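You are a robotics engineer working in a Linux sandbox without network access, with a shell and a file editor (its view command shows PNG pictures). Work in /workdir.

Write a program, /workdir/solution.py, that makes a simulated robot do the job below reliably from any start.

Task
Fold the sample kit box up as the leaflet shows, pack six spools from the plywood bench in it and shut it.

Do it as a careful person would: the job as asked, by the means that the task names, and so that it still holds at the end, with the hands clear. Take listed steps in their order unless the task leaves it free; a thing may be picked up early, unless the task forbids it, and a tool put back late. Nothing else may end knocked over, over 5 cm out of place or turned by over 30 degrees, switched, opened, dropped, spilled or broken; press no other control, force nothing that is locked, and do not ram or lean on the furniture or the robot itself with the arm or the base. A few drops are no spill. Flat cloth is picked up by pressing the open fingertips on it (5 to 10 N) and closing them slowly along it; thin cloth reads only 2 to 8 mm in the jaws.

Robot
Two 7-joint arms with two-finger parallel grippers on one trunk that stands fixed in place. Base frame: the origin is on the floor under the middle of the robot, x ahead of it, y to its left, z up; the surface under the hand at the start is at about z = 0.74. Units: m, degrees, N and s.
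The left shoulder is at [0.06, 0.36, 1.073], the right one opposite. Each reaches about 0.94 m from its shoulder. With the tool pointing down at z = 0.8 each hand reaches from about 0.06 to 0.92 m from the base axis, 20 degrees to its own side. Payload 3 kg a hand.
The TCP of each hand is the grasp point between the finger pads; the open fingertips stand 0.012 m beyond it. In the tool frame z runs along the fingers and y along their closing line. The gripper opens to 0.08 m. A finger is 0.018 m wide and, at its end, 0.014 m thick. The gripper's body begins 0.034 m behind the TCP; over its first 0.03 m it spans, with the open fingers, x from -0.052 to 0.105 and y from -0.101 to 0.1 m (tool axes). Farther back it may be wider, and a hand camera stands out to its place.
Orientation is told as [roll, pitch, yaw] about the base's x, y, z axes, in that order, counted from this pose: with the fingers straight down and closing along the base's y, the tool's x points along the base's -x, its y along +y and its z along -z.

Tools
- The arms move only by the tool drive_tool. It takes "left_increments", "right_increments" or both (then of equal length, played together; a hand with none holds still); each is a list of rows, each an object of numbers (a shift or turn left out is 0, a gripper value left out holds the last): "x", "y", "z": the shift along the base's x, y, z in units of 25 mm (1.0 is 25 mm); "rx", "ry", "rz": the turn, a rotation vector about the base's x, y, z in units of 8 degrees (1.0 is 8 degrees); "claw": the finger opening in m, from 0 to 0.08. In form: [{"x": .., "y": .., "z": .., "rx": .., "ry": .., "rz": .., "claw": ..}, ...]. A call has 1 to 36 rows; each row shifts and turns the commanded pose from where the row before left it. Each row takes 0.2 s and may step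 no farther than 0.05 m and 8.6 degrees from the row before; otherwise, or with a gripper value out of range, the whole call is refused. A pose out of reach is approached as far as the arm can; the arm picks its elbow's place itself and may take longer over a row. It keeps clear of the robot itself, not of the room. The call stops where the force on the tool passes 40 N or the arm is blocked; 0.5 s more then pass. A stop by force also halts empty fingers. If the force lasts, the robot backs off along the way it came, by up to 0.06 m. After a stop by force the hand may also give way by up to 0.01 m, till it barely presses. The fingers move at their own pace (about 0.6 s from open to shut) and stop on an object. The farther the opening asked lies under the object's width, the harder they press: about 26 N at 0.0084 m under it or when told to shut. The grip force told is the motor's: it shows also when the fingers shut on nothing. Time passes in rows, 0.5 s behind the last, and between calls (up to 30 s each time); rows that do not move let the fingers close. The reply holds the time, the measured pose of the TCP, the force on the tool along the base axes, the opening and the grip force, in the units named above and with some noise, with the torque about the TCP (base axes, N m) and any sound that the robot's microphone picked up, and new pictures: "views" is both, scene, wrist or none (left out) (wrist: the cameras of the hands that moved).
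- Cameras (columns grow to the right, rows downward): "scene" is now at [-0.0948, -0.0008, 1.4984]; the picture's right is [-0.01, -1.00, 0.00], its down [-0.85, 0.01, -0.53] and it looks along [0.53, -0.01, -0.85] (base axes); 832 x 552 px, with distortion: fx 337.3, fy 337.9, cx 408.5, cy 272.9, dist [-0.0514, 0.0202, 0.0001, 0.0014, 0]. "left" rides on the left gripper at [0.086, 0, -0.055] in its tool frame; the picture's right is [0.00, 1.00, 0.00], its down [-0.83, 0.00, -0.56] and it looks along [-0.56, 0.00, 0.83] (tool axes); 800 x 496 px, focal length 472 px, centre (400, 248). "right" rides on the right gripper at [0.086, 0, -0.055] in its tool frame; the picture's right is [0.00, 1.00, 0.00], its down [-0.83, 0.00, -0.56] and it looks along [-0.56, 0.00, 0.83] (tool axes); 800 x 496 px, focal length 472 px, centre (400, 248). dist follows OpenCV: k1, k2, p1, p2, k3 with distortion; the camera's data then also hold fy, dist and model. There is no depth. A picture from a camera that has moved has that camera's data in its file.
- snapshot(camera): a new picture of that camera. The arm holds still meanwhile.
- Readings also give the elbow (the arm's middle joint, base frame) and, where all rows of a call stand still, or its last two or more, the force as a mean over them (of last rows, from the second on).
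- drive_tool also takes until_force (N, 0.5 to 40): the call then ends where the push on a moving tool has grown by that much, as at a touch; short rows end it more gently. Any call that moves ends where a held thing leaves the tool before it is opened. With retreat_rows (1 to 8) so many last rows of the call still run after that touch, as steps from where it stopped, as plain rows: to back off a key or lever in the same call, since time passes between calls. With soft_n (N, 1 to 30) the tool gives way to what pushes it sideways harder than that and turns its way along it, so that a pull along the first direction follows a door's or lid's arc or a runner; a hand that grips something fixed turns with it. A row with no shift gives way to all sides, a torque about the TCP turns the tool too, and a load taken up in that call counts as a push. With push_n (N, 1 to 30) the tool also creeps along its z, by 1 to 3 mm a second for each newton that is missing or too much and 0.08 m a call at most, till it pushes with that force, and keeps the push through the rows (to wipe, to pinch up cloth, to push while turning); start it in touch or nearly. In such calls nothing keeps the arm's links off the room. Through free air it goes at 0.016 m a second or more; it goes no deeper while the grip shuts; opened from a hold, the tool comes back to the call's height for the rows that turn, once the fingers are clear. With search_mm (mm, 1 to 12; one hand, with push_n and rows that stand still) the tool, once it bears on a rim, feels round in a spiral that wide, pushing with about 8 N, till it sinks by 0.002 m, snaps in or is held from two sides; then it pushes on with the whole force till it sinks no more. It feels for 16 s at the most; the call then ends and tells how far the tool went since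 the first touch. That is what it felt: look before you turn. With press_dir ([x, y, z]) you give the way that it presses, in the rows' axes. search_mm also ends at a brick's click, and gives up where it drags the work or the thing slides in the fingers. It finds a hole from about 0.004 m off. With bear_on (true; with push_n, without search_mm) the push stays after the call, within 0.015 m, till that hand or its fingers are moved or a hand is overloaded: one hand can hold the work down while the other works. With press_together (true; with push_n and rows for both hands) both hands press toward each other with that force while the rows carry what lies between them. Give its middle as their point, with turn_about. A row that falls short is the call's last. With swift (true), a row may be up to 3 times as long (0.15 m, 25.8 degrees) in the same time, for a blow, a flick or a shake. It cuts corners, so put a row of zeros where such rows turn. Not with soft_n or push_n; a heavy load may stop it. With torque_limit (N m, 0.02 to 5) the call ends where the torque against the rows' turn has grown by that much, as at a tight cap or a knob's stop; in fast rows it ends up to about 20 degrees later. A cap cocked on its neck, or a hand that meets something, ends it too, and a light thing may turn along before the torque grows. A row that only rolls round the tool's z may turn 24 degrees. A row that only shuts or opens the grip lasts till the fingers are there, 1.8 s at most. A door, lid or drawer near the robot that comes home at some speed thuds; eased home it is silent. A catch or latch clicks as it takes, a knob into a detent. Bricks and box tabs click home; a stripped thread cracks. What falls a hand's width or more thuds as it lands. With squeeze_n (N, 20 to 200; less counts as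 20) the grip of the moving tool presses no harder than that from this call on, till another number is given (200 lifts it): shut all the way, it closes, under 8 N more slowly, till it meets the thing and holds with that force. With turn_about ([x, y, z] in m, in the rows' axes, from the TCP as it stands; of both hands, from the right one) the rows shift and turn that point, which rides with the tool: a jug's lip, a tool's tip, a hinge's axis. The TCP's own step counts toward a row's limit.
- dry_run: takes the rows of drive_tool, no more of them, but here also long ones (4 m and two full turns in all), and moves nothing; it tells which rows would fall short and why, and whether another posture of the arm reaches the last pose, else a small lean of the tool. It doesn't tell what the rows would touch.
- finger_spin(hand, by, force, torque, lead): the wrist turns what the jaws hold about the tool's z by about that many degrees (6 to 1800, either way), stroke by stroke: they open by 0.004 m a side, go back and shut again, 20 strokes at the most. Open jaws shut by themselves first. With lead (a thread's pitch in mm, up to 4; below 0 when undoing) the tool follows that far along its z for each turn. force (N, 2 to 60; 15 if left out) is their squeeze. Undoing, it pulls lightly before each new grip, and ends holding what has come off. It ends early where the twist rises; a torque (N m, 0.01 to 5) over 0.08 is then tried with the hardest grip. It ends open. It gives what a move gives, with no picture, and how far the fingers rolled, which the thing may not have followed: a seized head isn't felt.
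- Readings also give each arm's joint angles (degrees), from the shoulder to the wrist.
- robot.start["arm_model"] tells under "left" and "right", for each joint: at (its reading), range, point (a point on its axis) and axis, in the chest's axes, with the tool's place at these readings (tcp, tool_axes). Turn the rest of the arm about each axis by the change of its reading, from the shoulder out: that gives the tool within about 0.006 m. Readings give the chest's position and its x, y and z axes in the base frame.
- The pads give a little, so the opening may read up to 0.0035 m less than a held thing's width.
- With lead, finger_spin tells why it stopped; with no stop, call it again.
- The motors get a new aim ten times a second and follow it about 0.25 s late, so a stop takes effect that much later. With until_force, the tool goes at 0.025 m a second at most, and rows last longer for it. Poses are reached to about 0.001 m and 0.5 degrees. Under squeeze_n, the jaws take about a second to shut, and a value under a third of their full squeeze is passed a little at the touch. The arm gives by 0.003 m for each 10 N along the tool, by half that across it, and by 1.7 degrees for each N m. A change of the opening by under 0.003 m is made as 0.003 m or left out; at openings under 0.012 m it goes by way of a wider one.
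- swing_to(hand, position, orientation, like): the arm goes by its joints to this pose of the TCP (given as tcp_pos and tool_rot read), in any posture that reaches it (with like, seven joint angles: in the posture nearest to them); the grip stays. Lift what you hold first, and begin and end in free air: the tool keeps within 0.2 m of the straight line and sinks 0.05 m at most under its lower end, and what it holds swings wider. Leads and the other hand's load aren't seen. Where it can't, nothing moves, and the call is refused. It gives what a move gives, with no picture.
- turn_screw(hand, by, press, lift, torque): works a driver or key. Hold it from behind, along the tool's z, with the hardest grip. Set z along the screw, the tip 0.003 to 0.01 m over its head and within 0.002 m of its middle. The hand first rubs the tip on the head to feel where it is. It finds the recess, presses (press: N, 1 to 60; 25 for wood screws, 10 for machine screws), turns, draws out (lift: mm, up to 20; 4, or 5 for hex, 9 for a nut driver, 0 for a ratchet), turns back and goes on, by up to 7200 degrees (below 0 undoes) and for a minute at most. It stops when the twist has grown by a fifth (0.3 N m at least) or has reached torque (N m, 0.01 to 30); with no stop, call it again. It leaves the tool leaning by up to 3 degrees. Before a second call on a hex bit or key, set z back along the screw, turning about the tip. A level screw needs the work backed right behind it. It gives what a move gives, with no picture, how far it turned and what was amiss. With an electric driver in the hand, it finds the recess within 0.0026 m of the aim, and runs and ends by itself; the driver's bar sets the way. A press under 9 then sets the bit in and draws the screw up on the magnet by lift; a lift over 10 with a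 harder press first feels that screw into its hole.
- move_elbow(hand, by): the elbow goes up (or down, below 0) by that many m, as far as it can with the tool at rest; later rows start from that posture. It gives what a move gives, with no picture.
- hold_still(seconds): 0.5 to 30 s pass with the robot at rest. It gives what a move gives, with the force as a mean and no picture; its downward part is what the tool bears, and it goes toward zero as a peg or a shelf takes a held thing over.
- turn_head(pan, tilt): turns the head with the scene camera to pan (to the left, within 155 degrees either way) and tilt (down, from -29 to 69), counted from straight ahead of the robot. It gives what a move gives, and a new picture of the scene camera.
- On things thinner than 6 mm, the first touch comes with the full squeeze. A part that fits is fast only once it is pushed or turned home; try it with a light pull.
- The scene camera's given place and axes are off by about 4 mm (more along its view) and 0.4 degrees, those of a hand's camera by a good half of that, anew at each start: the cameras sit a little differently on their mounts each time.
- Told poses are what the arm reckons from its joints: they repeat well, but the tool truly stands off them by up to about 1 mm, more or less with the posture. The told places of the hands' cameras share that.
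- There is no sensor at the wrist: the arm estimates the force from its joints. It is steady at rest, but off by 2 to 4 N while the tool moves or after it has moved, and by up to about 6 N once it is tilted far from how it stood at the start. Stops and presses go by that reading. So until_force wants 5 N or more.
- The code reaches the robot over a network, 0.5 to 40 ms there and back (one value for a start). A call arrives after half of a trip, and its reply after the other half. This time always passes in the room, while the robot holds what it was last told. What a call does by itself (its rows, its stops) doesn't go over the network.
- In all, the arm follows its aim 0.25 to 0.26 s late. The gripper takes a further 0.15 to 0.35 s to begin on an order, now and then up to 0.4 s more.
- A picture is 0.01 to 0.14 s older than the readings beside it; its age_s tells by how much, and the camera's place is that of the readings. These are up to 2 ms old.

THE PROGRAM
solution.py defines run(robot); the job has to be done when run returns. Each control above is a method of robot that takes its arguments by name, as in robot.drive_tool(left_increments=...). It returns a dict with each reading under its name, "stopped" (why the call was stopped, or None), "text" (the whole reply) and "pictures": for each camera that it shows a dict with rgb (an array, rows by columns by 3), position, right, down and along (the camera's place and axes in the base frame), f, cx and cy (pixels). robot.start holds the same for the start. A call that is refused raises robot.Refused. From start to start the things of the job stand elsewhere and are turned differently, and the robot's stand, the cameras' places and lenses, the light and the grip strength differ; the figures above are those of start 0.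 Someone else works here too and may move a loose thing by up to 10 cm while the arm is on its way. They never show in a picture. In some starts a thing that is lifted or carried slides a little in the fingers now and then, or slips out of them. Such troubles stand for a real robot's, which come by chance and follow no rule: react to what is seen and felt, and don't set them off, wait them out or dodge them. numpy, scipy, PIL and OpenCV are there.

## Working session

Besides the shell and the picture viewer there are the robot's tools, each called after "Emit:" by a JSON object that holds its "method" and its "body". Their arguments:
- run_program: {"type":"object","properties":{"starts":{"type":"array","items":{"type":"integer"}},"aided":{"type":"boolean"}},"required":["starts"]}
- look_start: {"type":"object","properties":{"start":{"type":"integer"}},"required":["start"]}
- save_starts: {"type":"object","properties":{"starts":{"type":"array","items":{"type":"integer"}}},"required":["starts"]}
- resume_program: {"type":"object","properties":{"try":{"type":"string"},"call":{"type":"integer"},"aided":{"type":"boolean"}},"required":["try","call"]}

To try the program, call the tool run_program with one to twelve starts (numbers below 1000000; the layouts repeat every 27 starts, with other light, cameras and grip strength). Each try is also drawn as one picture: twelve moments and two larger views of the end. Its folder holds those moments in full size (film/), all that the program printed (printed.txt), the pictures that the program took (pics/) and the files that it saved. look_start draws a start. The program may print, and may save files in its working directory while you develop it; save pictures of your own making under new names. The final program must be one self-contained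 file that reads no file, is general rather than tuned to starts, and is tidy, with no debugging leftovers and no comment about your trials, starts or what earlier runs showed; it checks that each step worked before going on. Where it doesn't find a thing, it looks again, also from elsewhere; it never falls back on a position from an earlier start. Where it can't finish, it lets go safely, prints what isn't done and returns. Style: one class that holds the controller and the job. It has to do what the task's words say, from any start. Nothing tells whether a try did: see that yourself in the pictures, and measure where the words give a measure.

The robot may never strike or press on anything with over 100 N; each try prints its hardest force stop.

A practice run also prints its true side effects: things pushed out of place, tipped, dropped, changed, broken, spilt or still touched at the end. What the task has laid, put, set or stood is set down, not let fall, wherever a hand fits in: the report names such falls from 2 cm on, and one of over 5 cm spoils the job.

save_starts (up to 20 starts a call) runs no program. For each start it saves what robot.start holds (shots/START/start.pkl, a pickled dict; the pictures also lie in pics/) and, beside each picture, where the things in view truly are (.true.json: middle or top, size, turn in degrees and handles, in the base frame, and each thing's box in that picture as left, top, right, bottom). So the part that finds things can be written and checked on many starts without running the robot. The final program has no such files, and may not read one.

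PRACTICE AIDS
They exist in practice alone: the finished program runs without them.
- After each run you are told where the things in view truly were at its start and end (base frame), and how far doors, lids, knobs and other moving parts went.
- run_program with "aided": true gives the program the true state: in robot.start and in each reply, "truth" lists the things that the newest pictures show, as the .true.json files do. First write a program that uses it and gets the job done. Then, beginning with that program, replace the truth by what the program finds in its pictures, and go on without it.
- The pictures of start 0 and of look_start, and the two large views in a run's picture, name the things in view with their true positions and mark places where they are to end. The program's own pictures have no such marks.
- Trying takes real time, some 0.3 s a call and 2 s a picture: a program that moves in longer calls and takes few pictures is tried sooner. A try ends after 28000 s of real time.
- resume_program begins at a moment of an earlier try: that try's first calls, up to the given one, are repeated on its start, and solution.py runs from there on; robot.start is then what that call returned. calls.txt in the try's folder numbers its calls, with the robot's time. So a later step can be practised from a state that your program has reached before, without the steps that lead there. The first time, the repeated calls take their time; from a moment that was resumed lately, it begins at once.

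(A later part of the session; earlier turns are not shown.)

```bash
cd /workdir && cat src/6_end.py
```

```text
    def shut_lid(self, hand):
        """Pushes the lid over with one finger while the other bends the flap in behind the front."""
        s, holder = SIGN[hand], OTHER[hand]

        def at(rear, claw, pitch):
            u, z = rear - unit(pitch) * claw / 2
            return Pose((u, -s * 20, z), turn(Y, -pitch) @ across(hand, 0), claw)

        def pushing(slope):
            if slope <= 90:
                rear = lid_point(slope, 0, 133, -HALF) - (0, np.interp(slope, (50, 70), (3, 14)))
            else:
                rear = lid_point(90, slope - 90, np.interp(slope, (90, 150), (119, 115)), -HALF)
            return at(rear, 70, np.interp(slope, (120, 157), (0, 4)))

        def tucking(slope, flap, along, u=0, z=0):
            front = (lid_point(90, slope - 90, 133) + along * unit(slope + flap)
                     + HALF * unit(slope + flap - 90))
            below = (lid_point(90, slope - 90, 0, -HALF) - front) @ unit(slope - 90)
            pitch = np.degrees(np.arcsin(below / 48)) + slope - 180
            return at(front + 48 * unit(pitch) + (u, z), 48, pitch)

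        def on_lid(z, claw=80, pitch=0):
            return at(np.array([-17, z]), claw, pitch)

        def backing(u, out=66, z=37):
            return Pose((u, -s * out, z), fork(holder, 62, -12), 0)

        corner = Pose((-76, -s * 86, 54), fork(holder, 58), 0)
        slope = np.clip(self.angle("back wall") + self.angle("lid"), 45, 80)
        start = shifted(pushing(slope), u=25)
        self.go({hand: [Pose((130, s * 110, 265), start.axes, 70), shifted(start, z=90)],
                 holder: [shifted(corner, z=50)]}, step=45)
        self.look_before_touching()
        self.go({hand: [start], holder: [shifted(corner, z=6), shifted(corner, step=2),
                                         shifted(corner, z=-7, step=2)]})
        self.go({hand: [pushing(angle) for angle in (*np.linspace(slope, 90, 7), *range(97, 154, 7),
                                                     157)]}, step=12)
        self.go({holder: [shifted(corner, z=1, step=3), shifted(corner, v=-s * 54, z=21),
                          backing(0, 160, 70), backing(105, 140, 55), backing(105)]})
        self.look({"back wall": 90, "lid": 66})
        self.require(self.angle("lid") > 45, "the lid slipped off the finger")
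        self.go({holder: [backing(87)]}, step=4)
        self.go({hand: [tucking(157, 55, 27)] * 2 + [tucking(157, 65, 27), tucking(157, 75, 27, 1)]},
                step=3)
        self.go({hand: [tucking(157, 85, 26, 2), tucking(158, 95, 25, 3, -1),
                        tucking(159, 108, 24, 4, -2)],
                 holder: [backing(86), backing(85), backing(84)]}, step=3)
        tucked = tucking(168, 105, 19, 4, -2)
        self.go({hand: [tucking(162, 108, 23, 4, -2), tucking(165, 107, 21, 4, -2), tucked]}, step=3)
        self.go({hand: [shifted(tucked, u=-8)], holder: [backing(87)]}, step=3)
        self.go({hand: [on_lid(59, 56, 9), on_lid(56, 64, 6), on_lid(53, 72, 3), on_lid(51)]}, step=5)
        self.go({hand: [on_lid(42)]}, step=3)
        self.wait(8)
        self.go({holder: [backing(102), backing(105, 150, 70)]})
        self.go({hand: [on_lid(60)._replace(step=5), on_lid(110)]})

    # ------------------------------------------------------------ the spools

    def obstacles(self, without):
        """Points on the box and on the spools but one, in the box frame."""
        rim = SPOOL_RADIUS * np.c_[unit(np.arange(0, 360, 12)).T, np.zeros(30)]
        points = [edge_points(self.box, shrink) for shrink in (1, 0.8, 0.6, 0.4, 0.2)]
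        points += [top + rim for top in self.spools if top is not without]
        return self.in_box(np.concatenate(points))

    def ways_to_move(self, top, goal):
        """Hands, and how to hold them to take a spool and to set it down, that leave them room."""
        points, start = self.obstacles(top), self.in_box(top)

        def roomy(spool, headings, lean, claw, enough):
            rooms = {heading: hand_room(Pose(spool - GRIP_DEPTH * Z, pitched(heading, lean), claw),
                                        points) for heading in headings}
            return [heading for heading in rooms
                    if rooms[heading] >= min(enough, max(rooms.values()) - 1)]

        for hand in sorted(HANDS, key=lambda hand: -SIGN[hand] * start[1]):
            easy = -45 * SIGN[hand]
            for lean in (0, 14):
                takes = roomy(start, range(-180, 180, 15), lean, 58, 4)
                puts = roomy(goal, (-135, -45, 45, 135), lean, 49, 0.5)
                for put in sorted(puts, key=lambda heading: abs(heading - easy))[:3]:
                    take = min(takes, key=lambda heading: abs(heading - put) + 0.5 * abs(heading - easy))
                    yield hand, top, goal, take, put, lean

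    def move_spool(self, hand, top, goal, take, put, lean):
        """Takes a spool by its upper flange and sets it down with its top at goal (box frame)."""
        grip = Pose(self.in_box(top) - GRIP_DEPTH * Z, pitched(take, lean), 58)
        place = Pose(goal - GRIP_DEPTH * Z, pitched(put, lean))
        s = SIGN[hand]
        aside = Pose(self.in_box(self.parks[OTHER[hand]] - 70 * s * Y - TIP * Z), upright(45 * s))
        under_lid = [Pose((-23, goal[1], 125), place.axes)] if abs(goal[1]) < 94 else []
        if self.is_packed(top):
            self.go({hand: under_lid, OTHER[hand]: [aside]}, step=45)
        self.go({hand: [shifted(grip, z=90)], OTHER[hand]: [aside]}, step=45)
        offset = self.spool_offset(hand, top)
        self.require(norm(offset) < 10, "the spool is not where it was")
        grip = shifted(grip, *offset)
        self.go({hand: [shifted(grip, z=27)]})
        self.go({hand: [grip]}, step=5, until_force=8)
        self.require(self.here(hand).tip[2] < grip.tip[2] + 3, "a finger met something")
        self.go({hand: [grip._replace(claw=0)]})
        self.require(38 < self.opening(hand) < 47, "the spool is not in the grip")
        self.carrying = True
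        landed = self.carry(hand, grip._replace(claw=None), place)
        self.carrying = False
        rest = self.here(hand)._replace(claw=49)
        self.go({hand: [shifted(rest, z=0.5)] * 3 + [shifted(rest, z=30, step=10), shifted(rest, z=95)]
                 + (under_lid if landed else [])})
        self.require(landed, "the spool could not be brought to its place")

    def spool_offset(self, hand, top):
        """How far from top the hand's camera sees a spool, in the box frame; 15 mm if it doesn't."""
        if self.script is not None:
            return np.zeros(3)
        seen = [place - top for _, place in spools_in(self.photograph([hand])[0], top, (60, 60), 1)]
        return min(seen + [15 * X], key=norm) @ turn(Z, self.box[3])

    def carry(self, hand, grip, place):
        """Brings the held spool to its place, round the lid, or else back; tells which it did."""
        height = CARRY_HEIGHT + SPOOL_HEIGHT - GRIP_DEPTH
        u, v, _ = grip.tip
        way = [Pose((u, v, height), grip.axes)]
        over = [Pose((*place.tip[:2], height), place.axes)]
        if abs(place.tip[1]) < 94 < abs(v):
            side = np.sign(v)
            if u > 40:
                way += [Pose((u, side * max(abs(v), 205), height), grip.axes),
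                        Pose((40, side * 205, height), grip.axes)]
            way.append(Pose((-23, side * 135, height), place.axes))
            over.insert(0, Pose((-23, place.tip[1], height), place.axes))
        try:
            self.go({hand: way}, step=25)
            tcp, axes = self.measured(hand)
            slid = norm(self.spool_offset(hand, tcp + TIP * axes[:, 2] + GRIP_DEPTH * Z))
            over = [shifted(pose, z=slid * (slid > 2.5)) for pose in way[-1:] + over]
            self.go({hand: over}, step=25)
            if self.lower_spool(hand, place):
                return True
            self.go({hand: over[::-1]}, step=25)
        except Stopped as trouble:
            print(f"While carrying a spool: {trouble}")
        self.require(self.opening(hand) > 38, "the spool has slipped out of the grip")
        gone = norm(self.here(hand).tip[:2] - (u, v)) + 3
        self.go({hand: [pose for pose in way[::-1] if norm(np.subtract(pose.tip[:2], (u, v))) < gone]},
                step=25)
        self.lower_spool(hand, grip)
        return False

    def lower_spool(self, hand, place):
        """Lowers the spool until it bears on something; tells whether that is as low as meant."""
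        self.require(self.opening(hand) > 38, "the spool has slipped out of the grip")
        self.go({hand: [shifted(place, z=-2)]}, step=5, until_force=6)
        return self.here(hand).tip[2] < place.tip[2] + 17

    def free_edge(self, hand):
        """The u at which the fingers have most room beside this side, and the spools in their way."""
        def in_way(u):
            return [top for top in self.spools
                    if norm(np.maximum(abs(self.in_box(top)[:2] - (u, 158 * SIGN[hand]))
                                       - (11, 21), 0)) < SPOOL_RADIUS + 4]

        return min(((u, in_way(u)) for u in (0, 12, -12, 24, -24, 36, -36)), key=lambda x: len(x[1]))

    def move_aside(self, top):
        """Stands a spool on a free spot of the bench a little farther from the box."""
        u, v, z = self.in_box(top)
        others = [self.in_box(other) for other in self.spools if other is not top]
        spots = [np.array([u + ahead, np.sign(v) * out, z])
                 for out in range(220, 301, 20) for ahead in range(-80, 81, 20)
                 if -60 < (turn(Z, self.box[3]) @ (u + ahead, np.sign(v) * out, 0))[0] < 180]
        self.require(spots, "there is no free spot for a spool")
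        goal = max(spots, key=lambda spot: min([75] + [norm(spot - other) for other in others])
                   - 0.1 * norm(spot - (u, v, z)))
        self.perform(self.move_spool, self.ways_to_move(top, goal))

    def is_settled(self, top):
        return norm(np.subtract(PLACES, self.in_box(top)[:2])).min() < 6

    def pack_one(self):
        """Brings the spool that is nearest to a free place there; a stray one in the box first."""
        def is_free(place, top):
            return all(norm(self.in_box(other)[:2] - place) > 43
                       for other in self.spools if other is not top)

        pairs = [(top, np.array([*place, SPOOL_HEIGHT + 2 * HALF])) for top in self.spools
                 for place in PLACES if not self.is_settled(top) and is_free(place, top)]
        self.require(pairs, "no spool and free place for it were found")
        top, goal = min(pairs, key=lambda pair: (
            not self.is_packed(pair[0]), norm(self.in_box(pair[0]) - pair[1]) - abs(pair[1][1])))
        self.perform(self.move_spool, self.ways_to_move(top, goal))

    # ------------------------------------------------------------ the order of the job

    def see_to(self, name, done, work, hoped, tries=4):
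        """Works at a step until the pictures show it done. hoped guesses the angles it leaves."""
        for attempt in range(tries):
            if done():
                return
            try:
                work(attempt)
            except (Stopped, self.robot.Refused) as trouble:
                print(f"{name}: {trouble}")
                self.back_off()
            self.look_around(hoped)
        if not done():
            raise Failed(name)

    def face_box(self, outward, hoped):
        """Turns both hands' cameras toward the box from the parks, or from beside them."""
        self.go({hand: [Pose(self.in_box(self.parks[hand] + outward * SIGN[hand] * Y - TIP * Z),
                             across(hand, 8), 80)] for hand in HANDS}, step=45)
        self.look(hoped)

    def look_around(self, hoped):
        """Looks at the box and the spools, from other places too if they are not all seen."""
        for outward in (0, 70, -50):
            try:
                self.perform(self.face_box, [(outward, hoped)])
                self.find_spools()
                if len(self.spools) >= 6 or self.angle("lid") > 30:
                    break
            except (Stopped, self.robot.Refused) as trouble:
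                print(f"While looking: {trouble}")
        self.set_parks()

    def work_at_side(self, hand, attempt):
        u, in_way = self.free_edge(hand)
        if in_way:
            self.move_aside(in_way[0])
        else:
            self.perform(self.fold_side, [(hand, u, attempt)])

    def steps(self):
        """The job in the leaflet's order: name, test of the result, work, angles hoped for."""
        def past(angle, *creases):
            return lambda: all(self.angle(crease) >= angle for crease in creases)

        def hands_by_heading():
            return sorted(HANDS, key=lambda hand: SIGN[hand] * self.box[3])

        for hand in HANDS:
            side, ears = f"{hand} side", [f"{hand} back ear", f"{hand} front ear"]
            yield (f"clearing the {side}", lambda: not self.free_edge(hand)[1],
                   lambda n: self.move_aside(self.free_edge(hand)[1][0]), {})
            yield (f"folding the {side}", past(82, side), lambda n: self.work_at_side(hand, n),
                   {side: 87, **dict.fromkeys(ears, -13)})
        for hand in HANDS:
            ears = [f"{hand} back ear", f"{hand} front ear"]
            yield (f"folding the {hand} ears", past(78, *ears),
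                   lambda n: self.perform(self.fold_ears, [
                       (hand, [ear.split()[1] for ear in ears if self.angle(ear) < 78], place, lean, n)
                       for place in ("lid", "front") for lean in (0, 10, 15)]), dict.fromkeys(ears, 86))
        yield ("rolling the front in", lambda: self.clicks >= 2 and self.angle("front wall") > 80,
               lambda n: self.perform(self.roll_front, [
                   (hand, heading, n) for hand in hands_by_heading() for heading in (0, 20, -20)]),
               dict.fromkeys(FRONT, 90))
        lid = {"back wall": 44, "lid": 5}
        yield ("raising the back wall", past(30, "back wall"),
               lambda n: self.perform(self.raise_back, [(hand,) for hand in hands_by_heading()[::-1]]),
               lid)
        wings = {hand: f"{hand} wing" for hand in HANDS}

        def flat_wings():
            return [hand for hand in hands_by_heading() if self.angle(wings[hand]) < 80]

        def wing_step(left_over):
            return ("folding a wing of the lid", lambda: len(flat_wings()) <= left_over,
                    lambda n: self.perform(self.fold_wing, [(hand, n) for hand in flat_wings()]),
                    {**lid, **{wings[hand]: self.angle(wings[hand]) for hand in HANDS}})

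        yield wing_step(1)
        yield ("folding the flap", past(48, "flap"),
               lambda n: self.perform(self.fold_flap, [(OTHER[hand], hand) for hand in flat_wings()]),
               {**lid, "flap": 60})
        yield wing_step(0)
        for count in range(1, 7):
            yield (f"packing spool {count}", lambda: sum(map(self.is_settled, self.spools)) >= count,
                   lambda n: self.pack_one(), lid, 8)
        yield ("shutting the lid",
               lambda: self.angle("back wall") + self.angle("lid") > 174 and self.angle("flap") > 70,
               lambda n: self.perform(self.shut_lid, [(hand,) for hand in hands_by_heading()]),
               {"back wall": 88, "lid": 94, "flap": 85})

    def run(self):
        try:
            self.find_blank()
            self.find_spools()
            for step in self.steps():
                self.see_to(*step)
            print("The box is folded, packed and shut.")
        except (Failed, Stopped, self.robot.Refused) as trouble:
            self.back_off()
            print(f"Not done: {trouble}, and all that follows it.")


def run(robot):
    BoxPacker(robot).run()
```

```bash
cd /workdir && cat src/4_ctl.py
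```

```text
# ---------------------------------------------------------------- the job

CAMERAS = ("scene", "left", "right")
MOUNT_SPREAD = {"scene": np.array([4, 4, 6, 0.45, 0.45, 0.45]),
                **{hand: np.repeat([2.5, 0.25], 3) for hand in HANDS}}
FRONT = ("front wall", "wall top", "inner wall")
GRIP_DEPTH = 13.0   # how far below its top the fingertips take a spool
CARRY_HEIGHT = 51.0  # of a carried spool's foot, just over the box's walls
PLACES = [(u, v) for u in (27, -23) for v in (52, -52, 0)]   # for the spools, in the box frame


class BoxPacker:
    """Holds the robot, what is known of the box and the spools, and the steps of the job."""

    def __init__(self, robot):
        self.robot = robot
        self.reading = robot.start
        self.arms = {hand: make_arm(robot.start, hand) for hand in HANDS}
        self.aims = {hand: self.measured(hand) for hand in HANDS}
        self.mounts = {name: np.zeros(6) for name in CAMERAS}
        self.box = np.r_[450.0, 0.0, 740.0, np.zeros(len(NAMES))]
        self.views = []
        self.spools = []         # base-frame places of the tops of the spools seen last
        self.parks = {}          # where each hand's TCP waits between steps
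        self.leaflet = np.inf    # x of the leaflet's foot
        self.rack = np.full(2, np.inf)   # x and y of the near corner of the rack left of the bench
        self.script = None       # the rows of a step, while it is only being rehearsed
        self.carrying = False
        self.clicks = 0          # heard since the front's tabs were last pushed at their slots

    # ------------------------------------------------------------ frames and readings

    def measured(self, hand):
        angles = self.reading[f"{hand}_tool_rot"]
        return (1000 * np.array(self.reading[f"{hand}_tcp_pos"]),
                Rotation.from_euler("xyz", angles, degrees=True).as_matrix() @ DOWN)

    def joints(self, hand):
        return np.array([self.reading[f"{hand}_joint angles"]], float)

    def opening(self, hand):
        return 1000 * self.reading[f"{hand}_opening"]

    def force(self, hand):
        return np.array(self.reading[f"{hand}_wrist_force"]) @ turn(Z, self.box[3])

    def angle(self, crease):
        return self.box[SLOT[crease]]

    def in_box(self, points):
        return (points - self.box[:3]) @ turn(Z, self.box[3])

    def in_base(self, pose):
        heading = turn(Z, self.box[3])
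        axes = heading @ pose.axes
        return self.box[:3] + heading @ pose.tip - TIP * axes[:, 2], axes

    def here(self, hand):
        """The hand's pose in the box frame."""
        tcp, axes = self.measured(hand) if self.script is None else self.aims[hand]
        return Pose(self.in_box(tcp + TIP * axes[:, 2]),
                    turn(Z, -self.box[3]) @ self.aims[hand][1])

    def require(self, condition, trouble):
        if self.script is None and not condition:
            raise Stopped(trouble)

    # ------------------------------------------------------------ moving

    def go(self, paths, step=30, hold=0, **options):
        """Takes each hand through its poses, all hands in time with each other."""
        goals = []
        for i in range(max(map(len, paths.values()))):
            poses = {hand: path[min(i, len(path) - 1)] for hand, path in paths.items()}
            goals.append(({hand: (*self.in_base(pose), pose.claw) for hand, pose in poses.items()},
                          min(pose.step or step for pose in poses.values())))
        self.travel(goals + goals[-1:] * hold, **options)

    def rows_to(self, goals):
        """Cuts the way through goals in the base frame, each with its step, into rows of aims."""
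        rows, aims = [], dict(self.aims)
        for goal, step in goals:
            ways = {hand: (tcp - aims[hand][0], turn_between(aims[hand][1], axes))
                    for hand, (tcp, axes, _) in goal.items()}
            count = int(max(np.ceil(max(norm(shift) / step, norm(spin) / 8, 1) - 1e-6)
                            for shift, spin in ways.values()))
            rows += [{hand: (aims[hand][0] + shift * k / count,
                             turned(spin * k / count) @ aims[hand][1], goal[hand][2])
                      for hand, (shift, spin) in ways.items()} for k in range(1, count + 1)]
            aims.update({hand: aim[:2] for hand, aim in goal.items()})
        return rows

    def travel(self, goals, **options):
        """Drives through the goals, or only records them while a step is being rehearsed."""
        if self.script is None:
            self.drive(self.rows_to(goals), **options)
            return
        for hand, (_, axes, _) in goals[0][0].items():
            if self.aims[hand] is None:
                self.aims[hand] = self.parks[hand], axes
                self.script.insert(0, {hand: (*self.aims[hand], None)})
        self.script += self.rows_to([(goal, 30) for goal, _ in goals])
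        self.aims.update({hand: aim[:2] for hand, aim in goals[-1][0].items()})

    def drive(self, rows, on_bench=False, **options):
        """Plays rows of aims.

        It goes on after a stop that is no mishap: card sliding out from between the fingers, or
        a jolt while the fingertips are meant to touch the bench.
        """
        resumed = 0
        while rows:
            batch = list(takewhile(lambda row: row.keys() == rows[0].keys(), rows[:36]))
            rows = rows[len(batch):]
            increments = {f"{hand}_increments": [] for hand in batch[0]}
            for row in batch:
                for hand, (tcp, axes, claw) in row.items():
                    change = np.r_[(tcp - self.aims[hand][0]) / 25,
                                   turn_between(self.aims[hand][1], axes) / 8]
                    increment = dict(zip(("x", "y", "z", "rx", "ry", "rz"), change.tolist()))
                    if claw is not None:
                        increment["claw"] = float(np.clip(claw, 0, 80)) / 1000
                    increments[f"{hand}_increments"].append(increment)
                    self.aims[hand] = tcp, axes
            self.reading = self.robot.drive_tool(**increments, **options)
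            self.clicks += self.reading.get("heard", "").count("click")
            why = self.reading["stopped"]
            if not why:
                if "out of reach" in self.reading["text"]:
                    self.aims = {hand: self.measured(hand) for hand in HANDS}
                    raise Stopped("a pose was out of reach")
                continue
            goal = {hand: (*aim, None) for hand, aim in self.aims.items()}
            self.aims = {hand: self.measured(hand) for hand in HANDS}
            slid_out = "left the tool" in why
            if "until_force" in options and not slid_out:
                return
            if not (slid_out or on_bench) or self.carrying or resumed == 3 or "row " not in why:
                raise Stopped(why)
            resumed += 1
            done = int(why.split("row ")[1].split()[0])
            goal.update(batch[done - 1])
            if max(norm(goal[hand][0] - self.aims[hand][0]) for hand in HANDS) > 25:
                raise Stopped(why)
            rows = self.rows_to([(goal, 0.8 if on_bench else 2)]) + batch[done:] + rows

    def wait(self, seconds):
        if self.script is None:
            self.reading = self.robot.hold_still(seconds=seconds)

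    def lifted(self, hand, height):
        """The way straight up from where the hand is."""
        pose = self.here(hand)
        return [shifted(pose, z=2), shifted(pose, z=height - pose.tip[2])]

    def park(self, hands=HANDS):
        away = [hand for hand in hands if norm(self.aims[hand][0] - self.parks[hand]) > 5]
        if away:
            goal = {hand: (self.parks[hand], self.aims[hand][1], None) for hand in away}
            self.travel([(goal, 45)])
        for hand in away:
            if self.script is None and norm(self.measured(hand)[0] - self.aims[hand][0]) > 3:
                self.aims[hand] = self.measured(hand)

    def withdraw(self, hand):
        """Sets down or lets go of what the hand holds, and draws its fingers back."""
        if self.carrying and 38 < self.opening(hand) < 47:
            pose = self.here(hand)
            self.go({hand: [shifted(pose, z=5 - pose.tip[2])]}, step=5, until_force=6)
        eased = shifted(self.here(hand), z=2)
        opened = eased._replace(claw=self.opening(hand) + 10)
        drawn = shifted(opened, *(-50 * eased.axes[:, 2]), step=8)
        self.go({hand: [eased] * 3 + [opened] * 4 + [drawn]})

    def back_off(self):
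        """Withdraws the hands that are at work, the higher one first, and parks them."""
        low = [hand for hand in HANDS if self.aims[hand][0][2] < self.box[2] + 225]
        moves = [(self.withdraw, hand) for hand in sorted(low, key=lambda h: -self.aims[h][0][2])]
        for move, hands in moves + [(self.park, HANDS), (self.park, HANDS[:1]), (self.park, HANDS[1:])]:
            try:
                move(hands)
            except Stopped as trouble:
                print(f"While backing off: {trouble}")
        self.carrying = False

    # ------------------------------------------------------------ choosing postures

    def margins(self, hand, joints):
        """For each posture, in mm, the least room to joint limits, own arm and surroundings."""
        arm = self.arms[hand]
        links = capsules(arm, joints)
        limit = np.minimum(joints - arm["limits"][:, 0], arm["limits"][:, 1] - joints).min(1)
        own = gaps(links, links, slice(6, None), slice(0, 3)).min((1, 2))
        bench = (links[:, 4:10, :, 2].min(2) - RADII[4:10]).min(1) - self.box[2] - SPOOL_HEIGHT
        ahead = links[:, 4:, :, [0, 2]] - (self.leaflet, self.box[2])
        slope = unit(70)
        leaflet = norm(ahead - np.clip(ahead @ slope, 0, 282)[..., None] * slope)
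        leaflet = np.where((ahead @ unit(-20) > 0) & (ahead @ slope < 282), -leaflet, leaflet)
        leaflet = (leaflet.min(2) - RADII[4:]).min(1)
        side = 750 - abs(links[:, 4, :, 1]).max(1) - RADII[4]
        shares = np.linspace(0, 1, 7)[:, None]
        short = self.rack - (1 - shares) * links[:, 3:, :1, :2] - shares * links[:, 3:, 1:, :2]
        rack = norm(np.maximum(short, 0)) + np.minimum(short.max(3), 0)
        rack = (rack.min(2) - RADII[3:]).min(1)
        return np.array([3 * (limit - 1), own - 38, bench + 10, leaflet + 5, side,
                         np.minimum(rack, 3 * rack) - 10]), links

    def rehearse(self, step, arguments):
        """The aims that a step would take each of its hands through, from their parks and back."""
        aims, self.aims, self.script = self.aims, dict.fromkeys(HANDS), []
        try:
            step(*arguments)
            hands = [hand for hand in HANDS if self.aims[hand] is not None]
            self.park(hands)
            rows, now = [], {}
            for row in self.script:
                now = {**now, **row}
                if len(now) == len(hands) and (not rows or any(
                        norm(now[hand][0] - rows[-1][hand][0]) > 10
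                        or abs(now[hand][1] - rows[-1][hand][1]).max() > 0.06 for hand in hands)):
                    rows.append(now)
            return {hand: [row[hand][:2] for row in rows] for hand in hands}
        finally:
            self.aims, self.script = aims, None

    def swing_merit(self, hand, start, end):
        """How much room a swing by the joints leaves, for stacks of postures at the park."""
        merits = []
        for share in (0.15, 0.35, 0.5, 0.65, 0.85):
            between = start + share * (end - start)
            stray = forward(self.arms[hand], between)[0] - self.parks[hand]
            merits += [self.margins(hand, between)[0].min(0) + 15, 150 - norm(stray), 55 + stray[:, 2]]
        return np.min(merits, 0)

    def routes_to(self, hand, postures):
        """Ways to swing to each posture in one, two and four legs: their merits and their stops."""
        arm, routes = self.arms[hand], []
        stops = np.array([self.joints(hand).repeat(len(postures), 0), postures])
        while True:
            legs = list(zip(stops, stops[1:]))
            routes.append((np.min([self.swing_merit(hand, *leg) for leg in legs], 0), stops[1:]))
            if len(legs) == 4:
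                return routes
            halfway = [(start + end) / 2 for start, end in legs]
            halfway = [follow(arm, q, self.parks[hand], forward(arm, q)[1], 6) for q in halfway]
            stops = np.insert(stops, range(1, len(stops)), halfway, 0)

    def options_for(self, hand, path, keep=18):
        """The best postures to start a path in: the postures, their merits and their links."""
        arm, now = self.arms[hand], self.joints(hand)
        starts = np.r_[follow(arm, now, *path[0], 20), postures_for(arm, *path[0])]
        merit = np.max([merit for merit, _ in self.routes_to(hand, starts)], 0).clip(max=25)
        joints, track = starts, []
        for tcp, axes in path:
            joints = follow(arm, joints, tcp, axes)
            margins, links = self.margins(hand, joints)
            merit = np.min([merit, *margins, 30 - 10 * norm(forward(arm, joints)[0] - tcp)], 0)
            track.append(links)
        chosen = []
        for i in np.argsort(-merit + 0.02 * abs(starts - now).max(1)):
            if (len(chosen) < keep and merit[i] > min(merit.max() - 10, 0)
                    and all(abs(starts[i] - starts[j]).max() > 14 for j in chosen)):
                chosen.append(i)
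        return starts[chosen], merit[chosen], np.array(track, np.float32)[:, chosen]

    def plan(self, paths):
        """The merit of the best pair of starting postures for these paths, and those postures."""
        found = {hand: self.options_for(hand, paths[hand]) if hand in paths else
                 (self.joints(hand), np.array([25.0]),
                  capsules(self.arms[hand], self.joints(hand))[None]) for hand in HANDS}
        (lefts, left_merit, left), (rights, right_merit, right) = found["left"], found["right"]
        between = gaps(left[:, :, None], right[:, None], slice(5, None), slice(5, None))
        between[..., -2:, -2:] = np.inf  # the steps themselves keep the two hands apart
        merit = np.minimum(np.minimum(left_merit[:, None], right_merit),
                           between.min((0, 3, 4)) - 25)
        effort = (abs(lefts - self.joints("left")).max(1)[:, None]
                  + abs(rights - self.joints("right")).max(1))
        i, j = np.unravel_index((merit - 0.02 * effort).argmax(), merit.shape)
        return merit[i, j], {"left": lefts[i], "right": rights[j]}

    def perform(self, step, variants):
        """Does a step in the first of its variants that leaves the arms room, or else the best."""
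        best = None
        for arguments in variants:
            paths = self.rehearse(step, arguments)
            merit, postures = self.plan(paths)
            if best is None or merit > best[0] + 2:
                best = merit, postures, paths, arguments
            if merit > 12:
                break
        self.require(best, "there is no room for the hand")
        _, postures, paths, arguments = best
        for hand, path in paths.items():
            if abs(postures[hand] - self.joints(hand)).max() > 2:
                _, stops = max(self.routes_to(hand, postures[hand][None]),
                               key=lambda route: min(route[0][0], 20))
                for stop in stops[:-1]:
                    self.swing(hand, self.parks[hand], forward(self.arms[hand], stop)[1][0], stop[0])
                self.swing(hand, *path[0], postures[hand])
        step(*arguments)
        self.park()

    def swing(self, hand, tcp, axes, posture):
        angles = Rotation.from_matrix(axes @ DOWN).as_euler("xyz", degrees=True)
        self.reading = self.robot.swing_to(hand=hand, position=(tcp / 1000).tolist(),
                                           orientation=angles.tolist(), like=posture.tolist())
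        self.aims[hand] = self.measured(hand) if self.reading["stopped"] else (tcp, axes)
        self.require(not self.reading["stopped"], self.reading["stopped"])

    # ------------------------------------------------------------ looking

    def photograph(self, cameras=CAMERAS):
        """New views, with the pixels marked that the robot itself may cover."""
        balls, radii = [], []
        for hand in HANDS:
            links = capsules(self.arms[hand], self.joints(hand))[0]
            for share in np.linspace(0, 1, 6):
                balls += list(links[:, 0] + share * (links[:, 1] - links[:, 0]))
                radii += list(RADII + 3)
            tcp, axes = self.measured(hand)
            for aside, back, radius in ((7, -6, 12), (8, 3, 13), (14, 14, 15), (16, 28, 17)):
                balls += [tcp + axes @ (0, s * (self.opening(hand) / 2 + aside), -back)
                          for s in (1, -1)]
                radii += [radius] * 2
        views = []
        for name in cameras:
            views.append(make_view(name, self.robot.snapshot(camera=name)["pictures"][name]))
            mount(views[-1], self.mounts[name])
            hide(views[-1], np.array(balls), radii)
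        return views

    def fit_box(self, views, guesses, creases=(), calibrate=False):
        """Fits the box and the named creases to the views; tells whether they bear a fit out.

        Each guess is tried as it is and then after a scan of the creases, until one fits well.
        """
        free = [SLOT[name] for name in creases]
        spread = np.r_[20, 20, 1.0 if calibrate else 0.02, 10,
                       np.full(len(NAMES) - 1, 0.05 if calibrate else 1.5)]
        spread[free] = 12
        slack = {name: MOUNT_SPREAD[name] * (1 if calibrate else 0.05) for name in CAMERAS}
        fits, panels = [], [NAMES.index(name) for name in creases]
        for scanned, guess in product([(), creases] if creases else [()], guesses):
            fits.append(refine(views, search(views, guess, scanned)[1], spread, self.mounts, slack))
            expected, matched = fits[-1][2:]
            if (matched.sum() > 0.8 * expected.sum()
                    and (matched[panels] > 0.7 * expected[panels] + 8).all()):
                break
        fitted, mounts, expected, matched = max(fits, key=lambda fit: (2 * fit[3] - fit[2]).sum())
        if matched.sum() < max(60, 0.55 * expected.sum()):
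            return False
        self.box[[0, 1, 3] + free] = fitted[[0, 1, 3] + free]
        if calibrate:
            self.box[2], self.mounts = fitted[2], mounts
        return True

    def look(self, hoped=None):
        """Measures the box's place, and the angles of the creases that hoped gives a guess for."""
        if self.script is not None:
            return
        if hoped and self.clicks >= 2:  # what the tabs lock needs no measuring
            self.box[[SLOT[name] for name in FRONT[1:]]] = 90
            hoped = {name: hoped[name] for name in hoped if name not in FRONT[1:]}
        guesses = [self.box.copy()]
        if hoped:
            guesses.insert(0, self.box.copy())
            guesses[0][[SLOT[name] for name in hoped]] = list(hoped.values())
        self.views = self.photograph()
        self.require(self.fit_box(self.views, guesses, list(hoped or ())),
                     "the pictures do not show the box as it should be")

    def look_before_touching(self, hoped=None):
        before = self.box.copy()
        self.look(hoped)
        self.require(norm(self.box[:2] - before[:2]) < 20 and abs(self.box[3] - before[3]) < 6,
                     "the box has been moved")
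```

```bash
cd /workdir && cat src/3_arm.py src/dev.py; cat x0.py; cat lg.sh lw.sh build.sh
```

```text
# ---------------------------------------------------------------- the arms

def make_arm(start, hand):
    """The arm's joints, in the base frame, at the readings that its model is told for."""
    model, chest = start["arm_model"][hand], np.array(start["chest axes"])
    origin = np.array(start["chest position"])
    axes = np.array(model["axis"]) @ chest
    limits = np.array(model["range"])
    limits[3, 0] = 30  # the elbow is straight a little below this
    return {"at": np.array(model["at"]), "limits": limits, "sign": SIGN[hand],
            "points": 1000 * (origin + np.array(model["point"]) @ chest),
            "axes": axes / norm(axes)[:, None],
            "tcp": 1000 * (origin + np.array(model["tcp"]) @ chest),
            "tool": (np.array(model["tool_axes"]) @ chest).T}


def forward(arm, joints):
    """The TCP, the tool's axes, and the joints' points and axes for a stack of postures."""
    turns = turn(arm["axes"], joints - arm["at"])
    shifts = arm["points"][..., None] - turns @ arm["points"][..., None]
    for i in range(1, 7):
        shifts[:, i] = shifts[:, i - 1] + turns[:, i - 1] @ shifts[:, i]
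        turns[:, i] = turns[:, i - 1] @ turns[:, i]
    return (turns[:, 6] @ arm["tcp"] + shifts[:, 6, :, 0], turns[:, 6] @ arm["tool"],
            (turns @ arm["points"][..., None] + shifts)[..., 0],
            (turns @ arm["axes"][..., None])[..., 0])


def follow(arm, joints, tcp, axes, rounds=2):
    """The postures after reaching a pose by the least joint motion, as the arm itself does."""
    for _ in range(rounds):
        now, tool, points, ways = forward(arm, joints)
        jacobian = np.concatenate([np.cross(ways, now[:, None] - points) / 1000, ways], 2)
        error = np.c_[(tcp - now) / 1000, 0.5 * np.cross(tool, axes, axisa=-2, axisb=-2).sum(1)]
        square = jacobian.transpose(0, 2, 1) @ jacobian + 1e-4 * np.eye(6)
        change = np.degrees(jacobian @ np.linalg.solve(square, error[..., None]))[..., 0]
        joints = joints + change / np.maximum(1, norm(change) / 40)[:, None]
    return joints


def postures_for(arm, tcp, axes, count=160):
    """A spread of postures that reach this pose."""
    scatter = np.random.default_rng(0).uniform(-1, 1, (count, 7))
    seeds = (0, 0, 0, 130, 0, 60, -45) + scatter * (130, 70, 130, 30, 90, 40, 160)
    joints = follow(arm, seeds, tcp, axes, 20)
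    middle, half = arm["limits"].mean(1), np.ptp(arm["limits"], axis=1) / 2
    joints = (joints - middle + 180) % 360 - 180 + middle
    now, tool = forward(arm, joints)[:2]
    good = (norm(now - tcp) < 1) & (abs(tool - axes).max((1, 2)) < 0.01)
    return joints[good & (abs(joints - middle) < half).all(1)]


# The links as capsules: mount, two shoulder parts, upper arm, elbow, two forearm parts, three
# wrist parts, the hand and its camera.
RADII = np.array([65, 60, 60, 60, 60, 58, 36, 50, 48, 46, 32, 20])


def capsules(arm, joints):
    """The two ends of each link's capsule, for a stack of postures."""
    tcp, tool, points, ways = forward(arm, joints)
    shoulder, elbow, wrist = points[:, 1], points[:, 3], points[:, 4]
    x, y, z = tool.transpose(2, 0, 1)

    def along(axis, way):
        return axis * np.sign((axis * way).sum(1))[:, None]

    upper, fore = along(ways[:, 2], elbow - shoulder), along(ways[:, 4], wrist - elbow)
    bulge = -arm["sign"] * ways[:, 5]
    flange = tcp - z * ((tcp - wrist) * z).sum(1)[:, None]
    return np.array([
        (shoulder - 300 * Z, shoulder - 150 * Z), (shoulder - 150 * Z, shoulder),
        (shoulder - 65 * ways[:, 1], shoulder + 65 * ways[:, 1]),
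        (shoulder + 50 * upper, shoulder + 250 * upper),
        (elbow - 60 * ways[:, 3], elbow + 60 * ways[:, 3]),
        (wrist - 330 * fore, wrist - 210 * fore),
        (wrist - 200 * fore + 60 * bulge, wrist + 90 * bulge),
        (wrist + 60 * bulge, wrist + 70 * bulge), (wrist + 20 * bulge, wrist - 20 * bulge),
        (flange - 45 * z, flange + 90 * z), (tcp - 72 * z - 72 * y, tcp - 72 * z + 72 * y),
        (tcp - 62 * z - 35 * x, tcp - 60 * z + 88 * x)]).transpose(2, 0, 1, 3)


def gaps(first, second, first_links, second_links):
    """The distances between the chosen capsules of two stacks, each against each."""
    a, b = first[..., first_links, None, :, :], second[..., None, second_links, :, :]
    da, db, apart = a[..., 1, :] - a[..., 0, :], b[..., 1, :] - b[..., 0, :], a[..., 0, :] - b[..., 0, :]
    aa, bb, ab, ar, br = (np.einsum("...i,...i", p, q) for p, q in
                          ((da, da), (db, db), (da, db), (da, apart), (db, apart)))
    s = np.clip((ab * br - ar * bb) / (aa * bb - ab * ab + 1e-6), 0, 1)
    t = np.clip((ab * s + br) / bb, 0, 1)
    s = np.clip((ab * t - ar) / aa, 0, 1)
    distances = norm(apart + da * s[..., None] - db * t[..., None])
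    return distances - RADII[first_links, None] - RADII[second_links]


def hand_room(pose, points):
    """How far the hand in this pose stays from the points; its body is given 6 mm more."""
    local = (points - pose.tip) @ pose.axes
    local = np.c_[local[:, 0], abs(local[:, 1]), -local[:, 2]]
    jaw = pose.claw / 2
    parts = np.array([
        [(-9, jaw, 0), (9, jaw + 14, 17)], [(-10, jaw, 17), (10, jaw + 17, 23)],
        [(-10, jaw, 23), (10, jaw + 21, 29)], [(-11, jaw, 29), (11, jaw + 26, 46)],
        [(-37, 0, 42), (37, 107, 300)], [(-58, 0, 49), (111, 26, 100)]])
    outside = np.maximum(parts[:, None, 0] - local, local - parts[:, None, 1])
    return (norm(np.maximum(outside, 0)) + np.minimum(outside.max(2), 0)).min()


# ---------------------------------------------------------------- ways to hold a hand

def upright(heading, lean=0, axis=X):
    """Fingers down, turned about z, then leant about an axis of the box frame."""
    return turn(axis, lean) @ turn(Z, heading) @ DOWN


def pitched(heading, lean):
    """Fingers down, leant about their closing line so that the camera rises, then turned about z."""
    return turn(Z, heading) @ upright(0, lean, Y)


def across(hand, lean=10):
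    """Fingers down and closing along u, the camera on the hand's own side, leaning outward."""
    return upright(-90 * SIGN[hand], -lean * SIGN[hand])


def fork(hand, tilt=85, heading=0):
    """Fingers pointing inward from the hand's own side and closing along u, the camera on top."""
    return turn(Z, heading * SIGN[hand]) @ upright(90 * SIGN[hand], -tilt * SIGN[hand])


def front_point(wall, top, inner, along, off=HALF):
    """u and z of a point on the outer face of the inner wall, for the three creases' angles."""
    point = np.array([-71.5, HALF])
    for length, angle in ((43.2, wall), (6.5, wall + top), (along, wall + top + inner)):
        point = point + length * unit(180 - angle)
    return point + off * unit(270 - angle)


def lid_point(wall, lid, along, off=0):
    """u and z of a point along the lid and off its inner side, for the two creases' angles."""
    return (np.array([71.5, HALF]) + 43.2 * unit(wall) + along * unit(wall + lid)
            + off * unit(wall + lid + 90))


def behind_lid(hand, wall, out=110):
    """The shut fork, behind the root of the lid's wing, with the back wall at this angle."""
    u, z = lid_point(wall, np.interp(wall, (30, 90), (5, 8)), np.interp(wall, (40, 90), (66, 52)),
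                     -HALF)
    axes = fork(hand, np.interp(wall, (40, 70), (72, 85)), np.interp(wall, (40, 80), (22, 0)))
    return Pose((u + FINGER, SIGN[hand] * out, z - np.interp(wall, (70, 90), (9, 0))), axes, 0)


def shifted(pose, u=0, v=0, z=0, **changes):
    return pose._replace(tip=np.add(pose.tip, (u, v, z)), **changes)


def pressing(pose, depth):
    """The way down to a pose at which the fingers touch, and on by a depth that sets the force."""
    return [shifted(pose, z=62), shifted(pose, z=7, step=20), shifted(pose, step=1.5),
            shifted(pose, z=-depth, step=2)]




# ================================================================ DEV ONLY
import pickle as _pk, os as _os, time as _time
np.set_printoptions(suppress=True, linewidth=220, precision=1)
cv2.setNumThreads(1)
import builtins as _b
_F=None
def print(*a):
    global _F
    if _F is None: _F=open('log.txt','w')
    _b.print(*a,file=_F,flush=True); t=' '.join(map(str,a))
    if not t.startswith((' ','==')) and not t[0].isdigit(): _b.print(t.split('(the readings')[0][:150])
def _ab(n): return {'lid':'LID','flap':'FLAP','wall top':'TOP','inner wall':'IN','front wall':'FW','back wall':'BW','floor':'hd'}.get(n,''.join(w[0] for w in n.split()))
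class _Log:
    def __init__(s, r, n0=0):
        s._r=r; s.start=dict(r.start); s.Refused=r.Refused; s.n=n0; s.job=None; s.truth={}; s.spools=[]; s.t=r.start.get('t',0); s.L=[]
    def __getattr__(s, name):
        def f(**k):
            s.n+=1
            try: d=getattr(s._r,name)(**k)
            except s.Refused as e:
                print('   REFUSED',name,str(e)[:200]); raise
            s.t=d.get('t',s.t); j=s.job
            s.L.append((s.n,name,k,{a:b for a,b in d.items() if a!='pictures'}))
            if name=='snapshot':
                T=d.get('truth') or []
                if isinstance(T,dict): T=T.get('things',[])
                if k['camera']=='scene': s.truth={}; s.spools=[x for x in T if x['name']=='spool']
                s.truth.update({x['name']:x for x in T})
                return d
            out='%3d t%.0f %s'%(s.n,s.t,{'drive_tool':'','hold_still':'wait'}.get(name,name)); old=j.reading; j.reading=d
            for h in HANDS:
                F=j.force(h)
                if h+'_increments' in k or k.get('hand')==h:
                    p,R=j.measured(h); out+=' %s%s F%s o%.1f'%(h[0].upper(),j.in_box(p+TIP*R[:,2]),np.round(F).astype(int),j.opening(h))
                elif norm(F)>7: out+=' (%s F%s)'%(h[0],np.round(F).astype(int))
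            if name=='swing_to': out+=' miss%.0f'%abs(j.joints(k['hand'])-k['like']).max()
            extra=[l for l in d['text'].split('\n') if l and not l.startswith(('t:','left_','right_','chest','head','left joints','right joints','stops so far','stopped in'))]
            j.reading=old
            if name=='swing_to' and not d['stopped'] and abs(np.array(d[k['hand']+'_joint angles'])-k['like']).max()<6 and not extra: return d
            print(out,*extra,'STOP '+str(d['stopped']) if d['stopped'] else '')
            return d
        return f
class Dev(BoxPacker):
    KEEP=('aims','mounts','box','spools','parks','leaflet','clicks','rack')
    until=None
    def __init__(s, robot, run=None, call=0, hoped=None):
        r=_Log(robot,call); r.job=s
        if run:
            k=max(k for k in [int(f[6:-4]) for f in _os.listdir('/workdir/runs/'+run) if f.startswith('state_')] if k<=call)
            st=_pk.load(open('/workdir/runs/%s/state_%d.pkl'%(run,k),'rb')); r.start={**st['start'],**r.start}
        BoxPacker.__init__(s,r); s.resumed=bool(run)
        if run: s.__dict__.update({a:v for a,v in st.items() if a!='start' and (a!='aims' or k==call)})
        s.hoped=hoped
    def save(s):
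        _pk.dump({**{k:getattr(s,k) for k in s.KEEP},'start':{k:v for k,v in s.robot.start.items() if k!='pictures'}},open('state_%d.pkl'%s.robot.n,'wb'))
        _pk.dump(s.robot.L,open('log.pkl','wb'))
    def find_blank(s):
        if not s.resumed: BoxPacker.find_blank(s)
        elif s.hoped: s.look_around(s.hoped)
        else: s.views=s.photograph()
    def see_to(s,name,done,*a,**k):
        if not done():
            if s.until and s.until in name: s.save(); raise Failed('dev stop before '+name)
            print('== %s (call %d, t%.0f)'%(name,s.robot.n,s.robot.t)); s.save()
        BoxPacker.see_to(s,name,done,*a,**k)
    def plan(s,paths):
        m,p=BoxPacker.plan(s,paths); s.merits.append(int(m)); return m,p
    def perform(s,step,variants):
        s.merits=[]; real=step
        def logged(*a):
            if s.script is None and (real.__name__!='face_box' or s.merits[0]<12): print('  %s%s merits%s'%(real.__name__,[x if not isinstance(x,np.ndarray) else x.round().tolist() for x in a],s.merits))
            return real(*a)
        BoxPacker.perform(s,logged,variants)
    def fit_box(s,views,guesses,creases=(),calibrate=False):
        global refine
        keep=refine; got=[]
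        def spy(*a): got.append(keep(*a)); return got[-1]
        refine=spy
        try: ok=BoxPacker.fit_box(s,views,guesses,creases,calibrate)
        finally: refine=keep
        n_=len(got); got=[max(got,key=lambda f:(2*f[3]-f[2]).sum())]
        T=s.robot.truth; b=T.get('sample kit box'); e,m=got[0][2:]
        out='  fit@%d %s %d/%d %s'%(s.robot.n,('ok' if ok else 'BAD')+'*'*(n_-1),m.sum(),e.sum(),got[0][0][:4])
        if b: out+=' err%s t%s'%(got[0][0][[0,1,3]]-(b['centre'][0]*1000,b['centre'][1]*1000,b['yaw']+90),b['tilt'])
        for i,n in enumerate(NAMES[1:],1):
            x=T.get('sample kit box '+n.replace('wing','lid wing').replace('flap','lid flap')); v=got[0][0][3+i] if n in creases else s.box[3+i]
            if n in creases or (x and abs(x['now']-v)>4): out+=' %s%s=%.0f(%s)'%('' if n in creases else '!',_ab(n),v,'%.0f'%x['now'] if x else '?')+('[%d/%d]'%(m[i],e[i]) if n in creases else '')
        print(out); return ok
    def find_spools(s):
        BoxPacker.find_spools(s); T=s.robot.spools
        if T:
            P=np.array([x['centre'][:2] for x in T])*1000; err=[norm(P-x[:2]).min() for x in s.spools]
            if len(s.spools)!=6 or max(err)>3 or any(x['tilt']>3 for x in T): print('  spools %d err%s true %d tilts %s'%(len(s.spools),np.array(err),len(T),[x['tilt'] for x in T]))
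        elif len(s.spools)!=6: print('  spools %d'%len(s.spools))
    def run(s):
        try: BoxPacker.run(s)
        finally: s.save(); print('end call %d t%.0f cpu%.0f'%(s.robot.n,s.robot.t,_time.process_time()))
def tr(j,cams=('scene','left')):
    T={}
    for c in cams: j.robot.snapshot(camera=c); T.update(j.robot.truth)
    b=T.get('sample kit box'); o=''
    if b: o='box%s %.1f '%(j.in_box(np.array(b['centre'])*1000)[:2],b['yaw']+90-j.box[3])
    print('    TRUTH',o+' '.join('%s=%.1f'%(_ab(n[15:].replace('lid wing','wing').replace('lid flap','flap')),x['now']) for n,x in T.items() if x.get('now') is not None and n.startswith('sample') and abs(x['now'])>1.5))
def front0(robot):
    j=Dev(robot,'045_start0',179); j.box[:4]=399.3,-24.8,739.5,5.9
    p=front_point(90,76,14,38); j.aims['right']=j.in_base(Pose((p[0]-34,-50,p[1]),across('right',12)))
    j.aims['left']=j.in_base(Pose((50,8,-3),turn(Y,28)@upright(0)))
    return j
def astride(inner, along, spare):
    u, z = front_point(90, 90, inner, along)
    claw = u + 73.5 + spare
    return Pose((u - claw / 2, -50, z), across('right', 12), claw)
# sh lg.sh RUN from-pattern lines
f=runs/$1/log.txt; [ -f $f ] || f=runs/$1/printed.txt
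sed -e 's/(the readings.*//; s/stopped in //; s/the force on the tool passed its limit//; s/\[ */[/g; s/  */ /g' $f | awk -v p="$2" -v n="${3:-40}" 'index($0,p)&&!on{on=1} on&&n-->0' | cut -c1-${4:-190}
# sh lw.sh RUN from-pattern lines : log without swings/parks
sh lg.sh "$1" "$2" 999 ${4:-165} | grep -v "swing_to\| wait \|2[34][0-9]\.[0-9 ]*\] F.*2[34][0-9]\.[0-9 ]*\] F" | sed 's/ !TOP=90([0-9]*)//; s/ !IN=90([0-9]*)//; s/ \]/]/g' | head -${3:-30}
# sh build.sh            -> final solution.py
# sh build.sh dev        -> with the logging wrapper and e.py
cat src/1_geo.py src/2_see.py src/3_arm.py src/4_ctl.py src/5_job.py src/6_end.py > job.py
if [ "$1" = dev ]; then cat job.py src/dev.py e.py > solution.py; else cp job.py solution.py; fi
```

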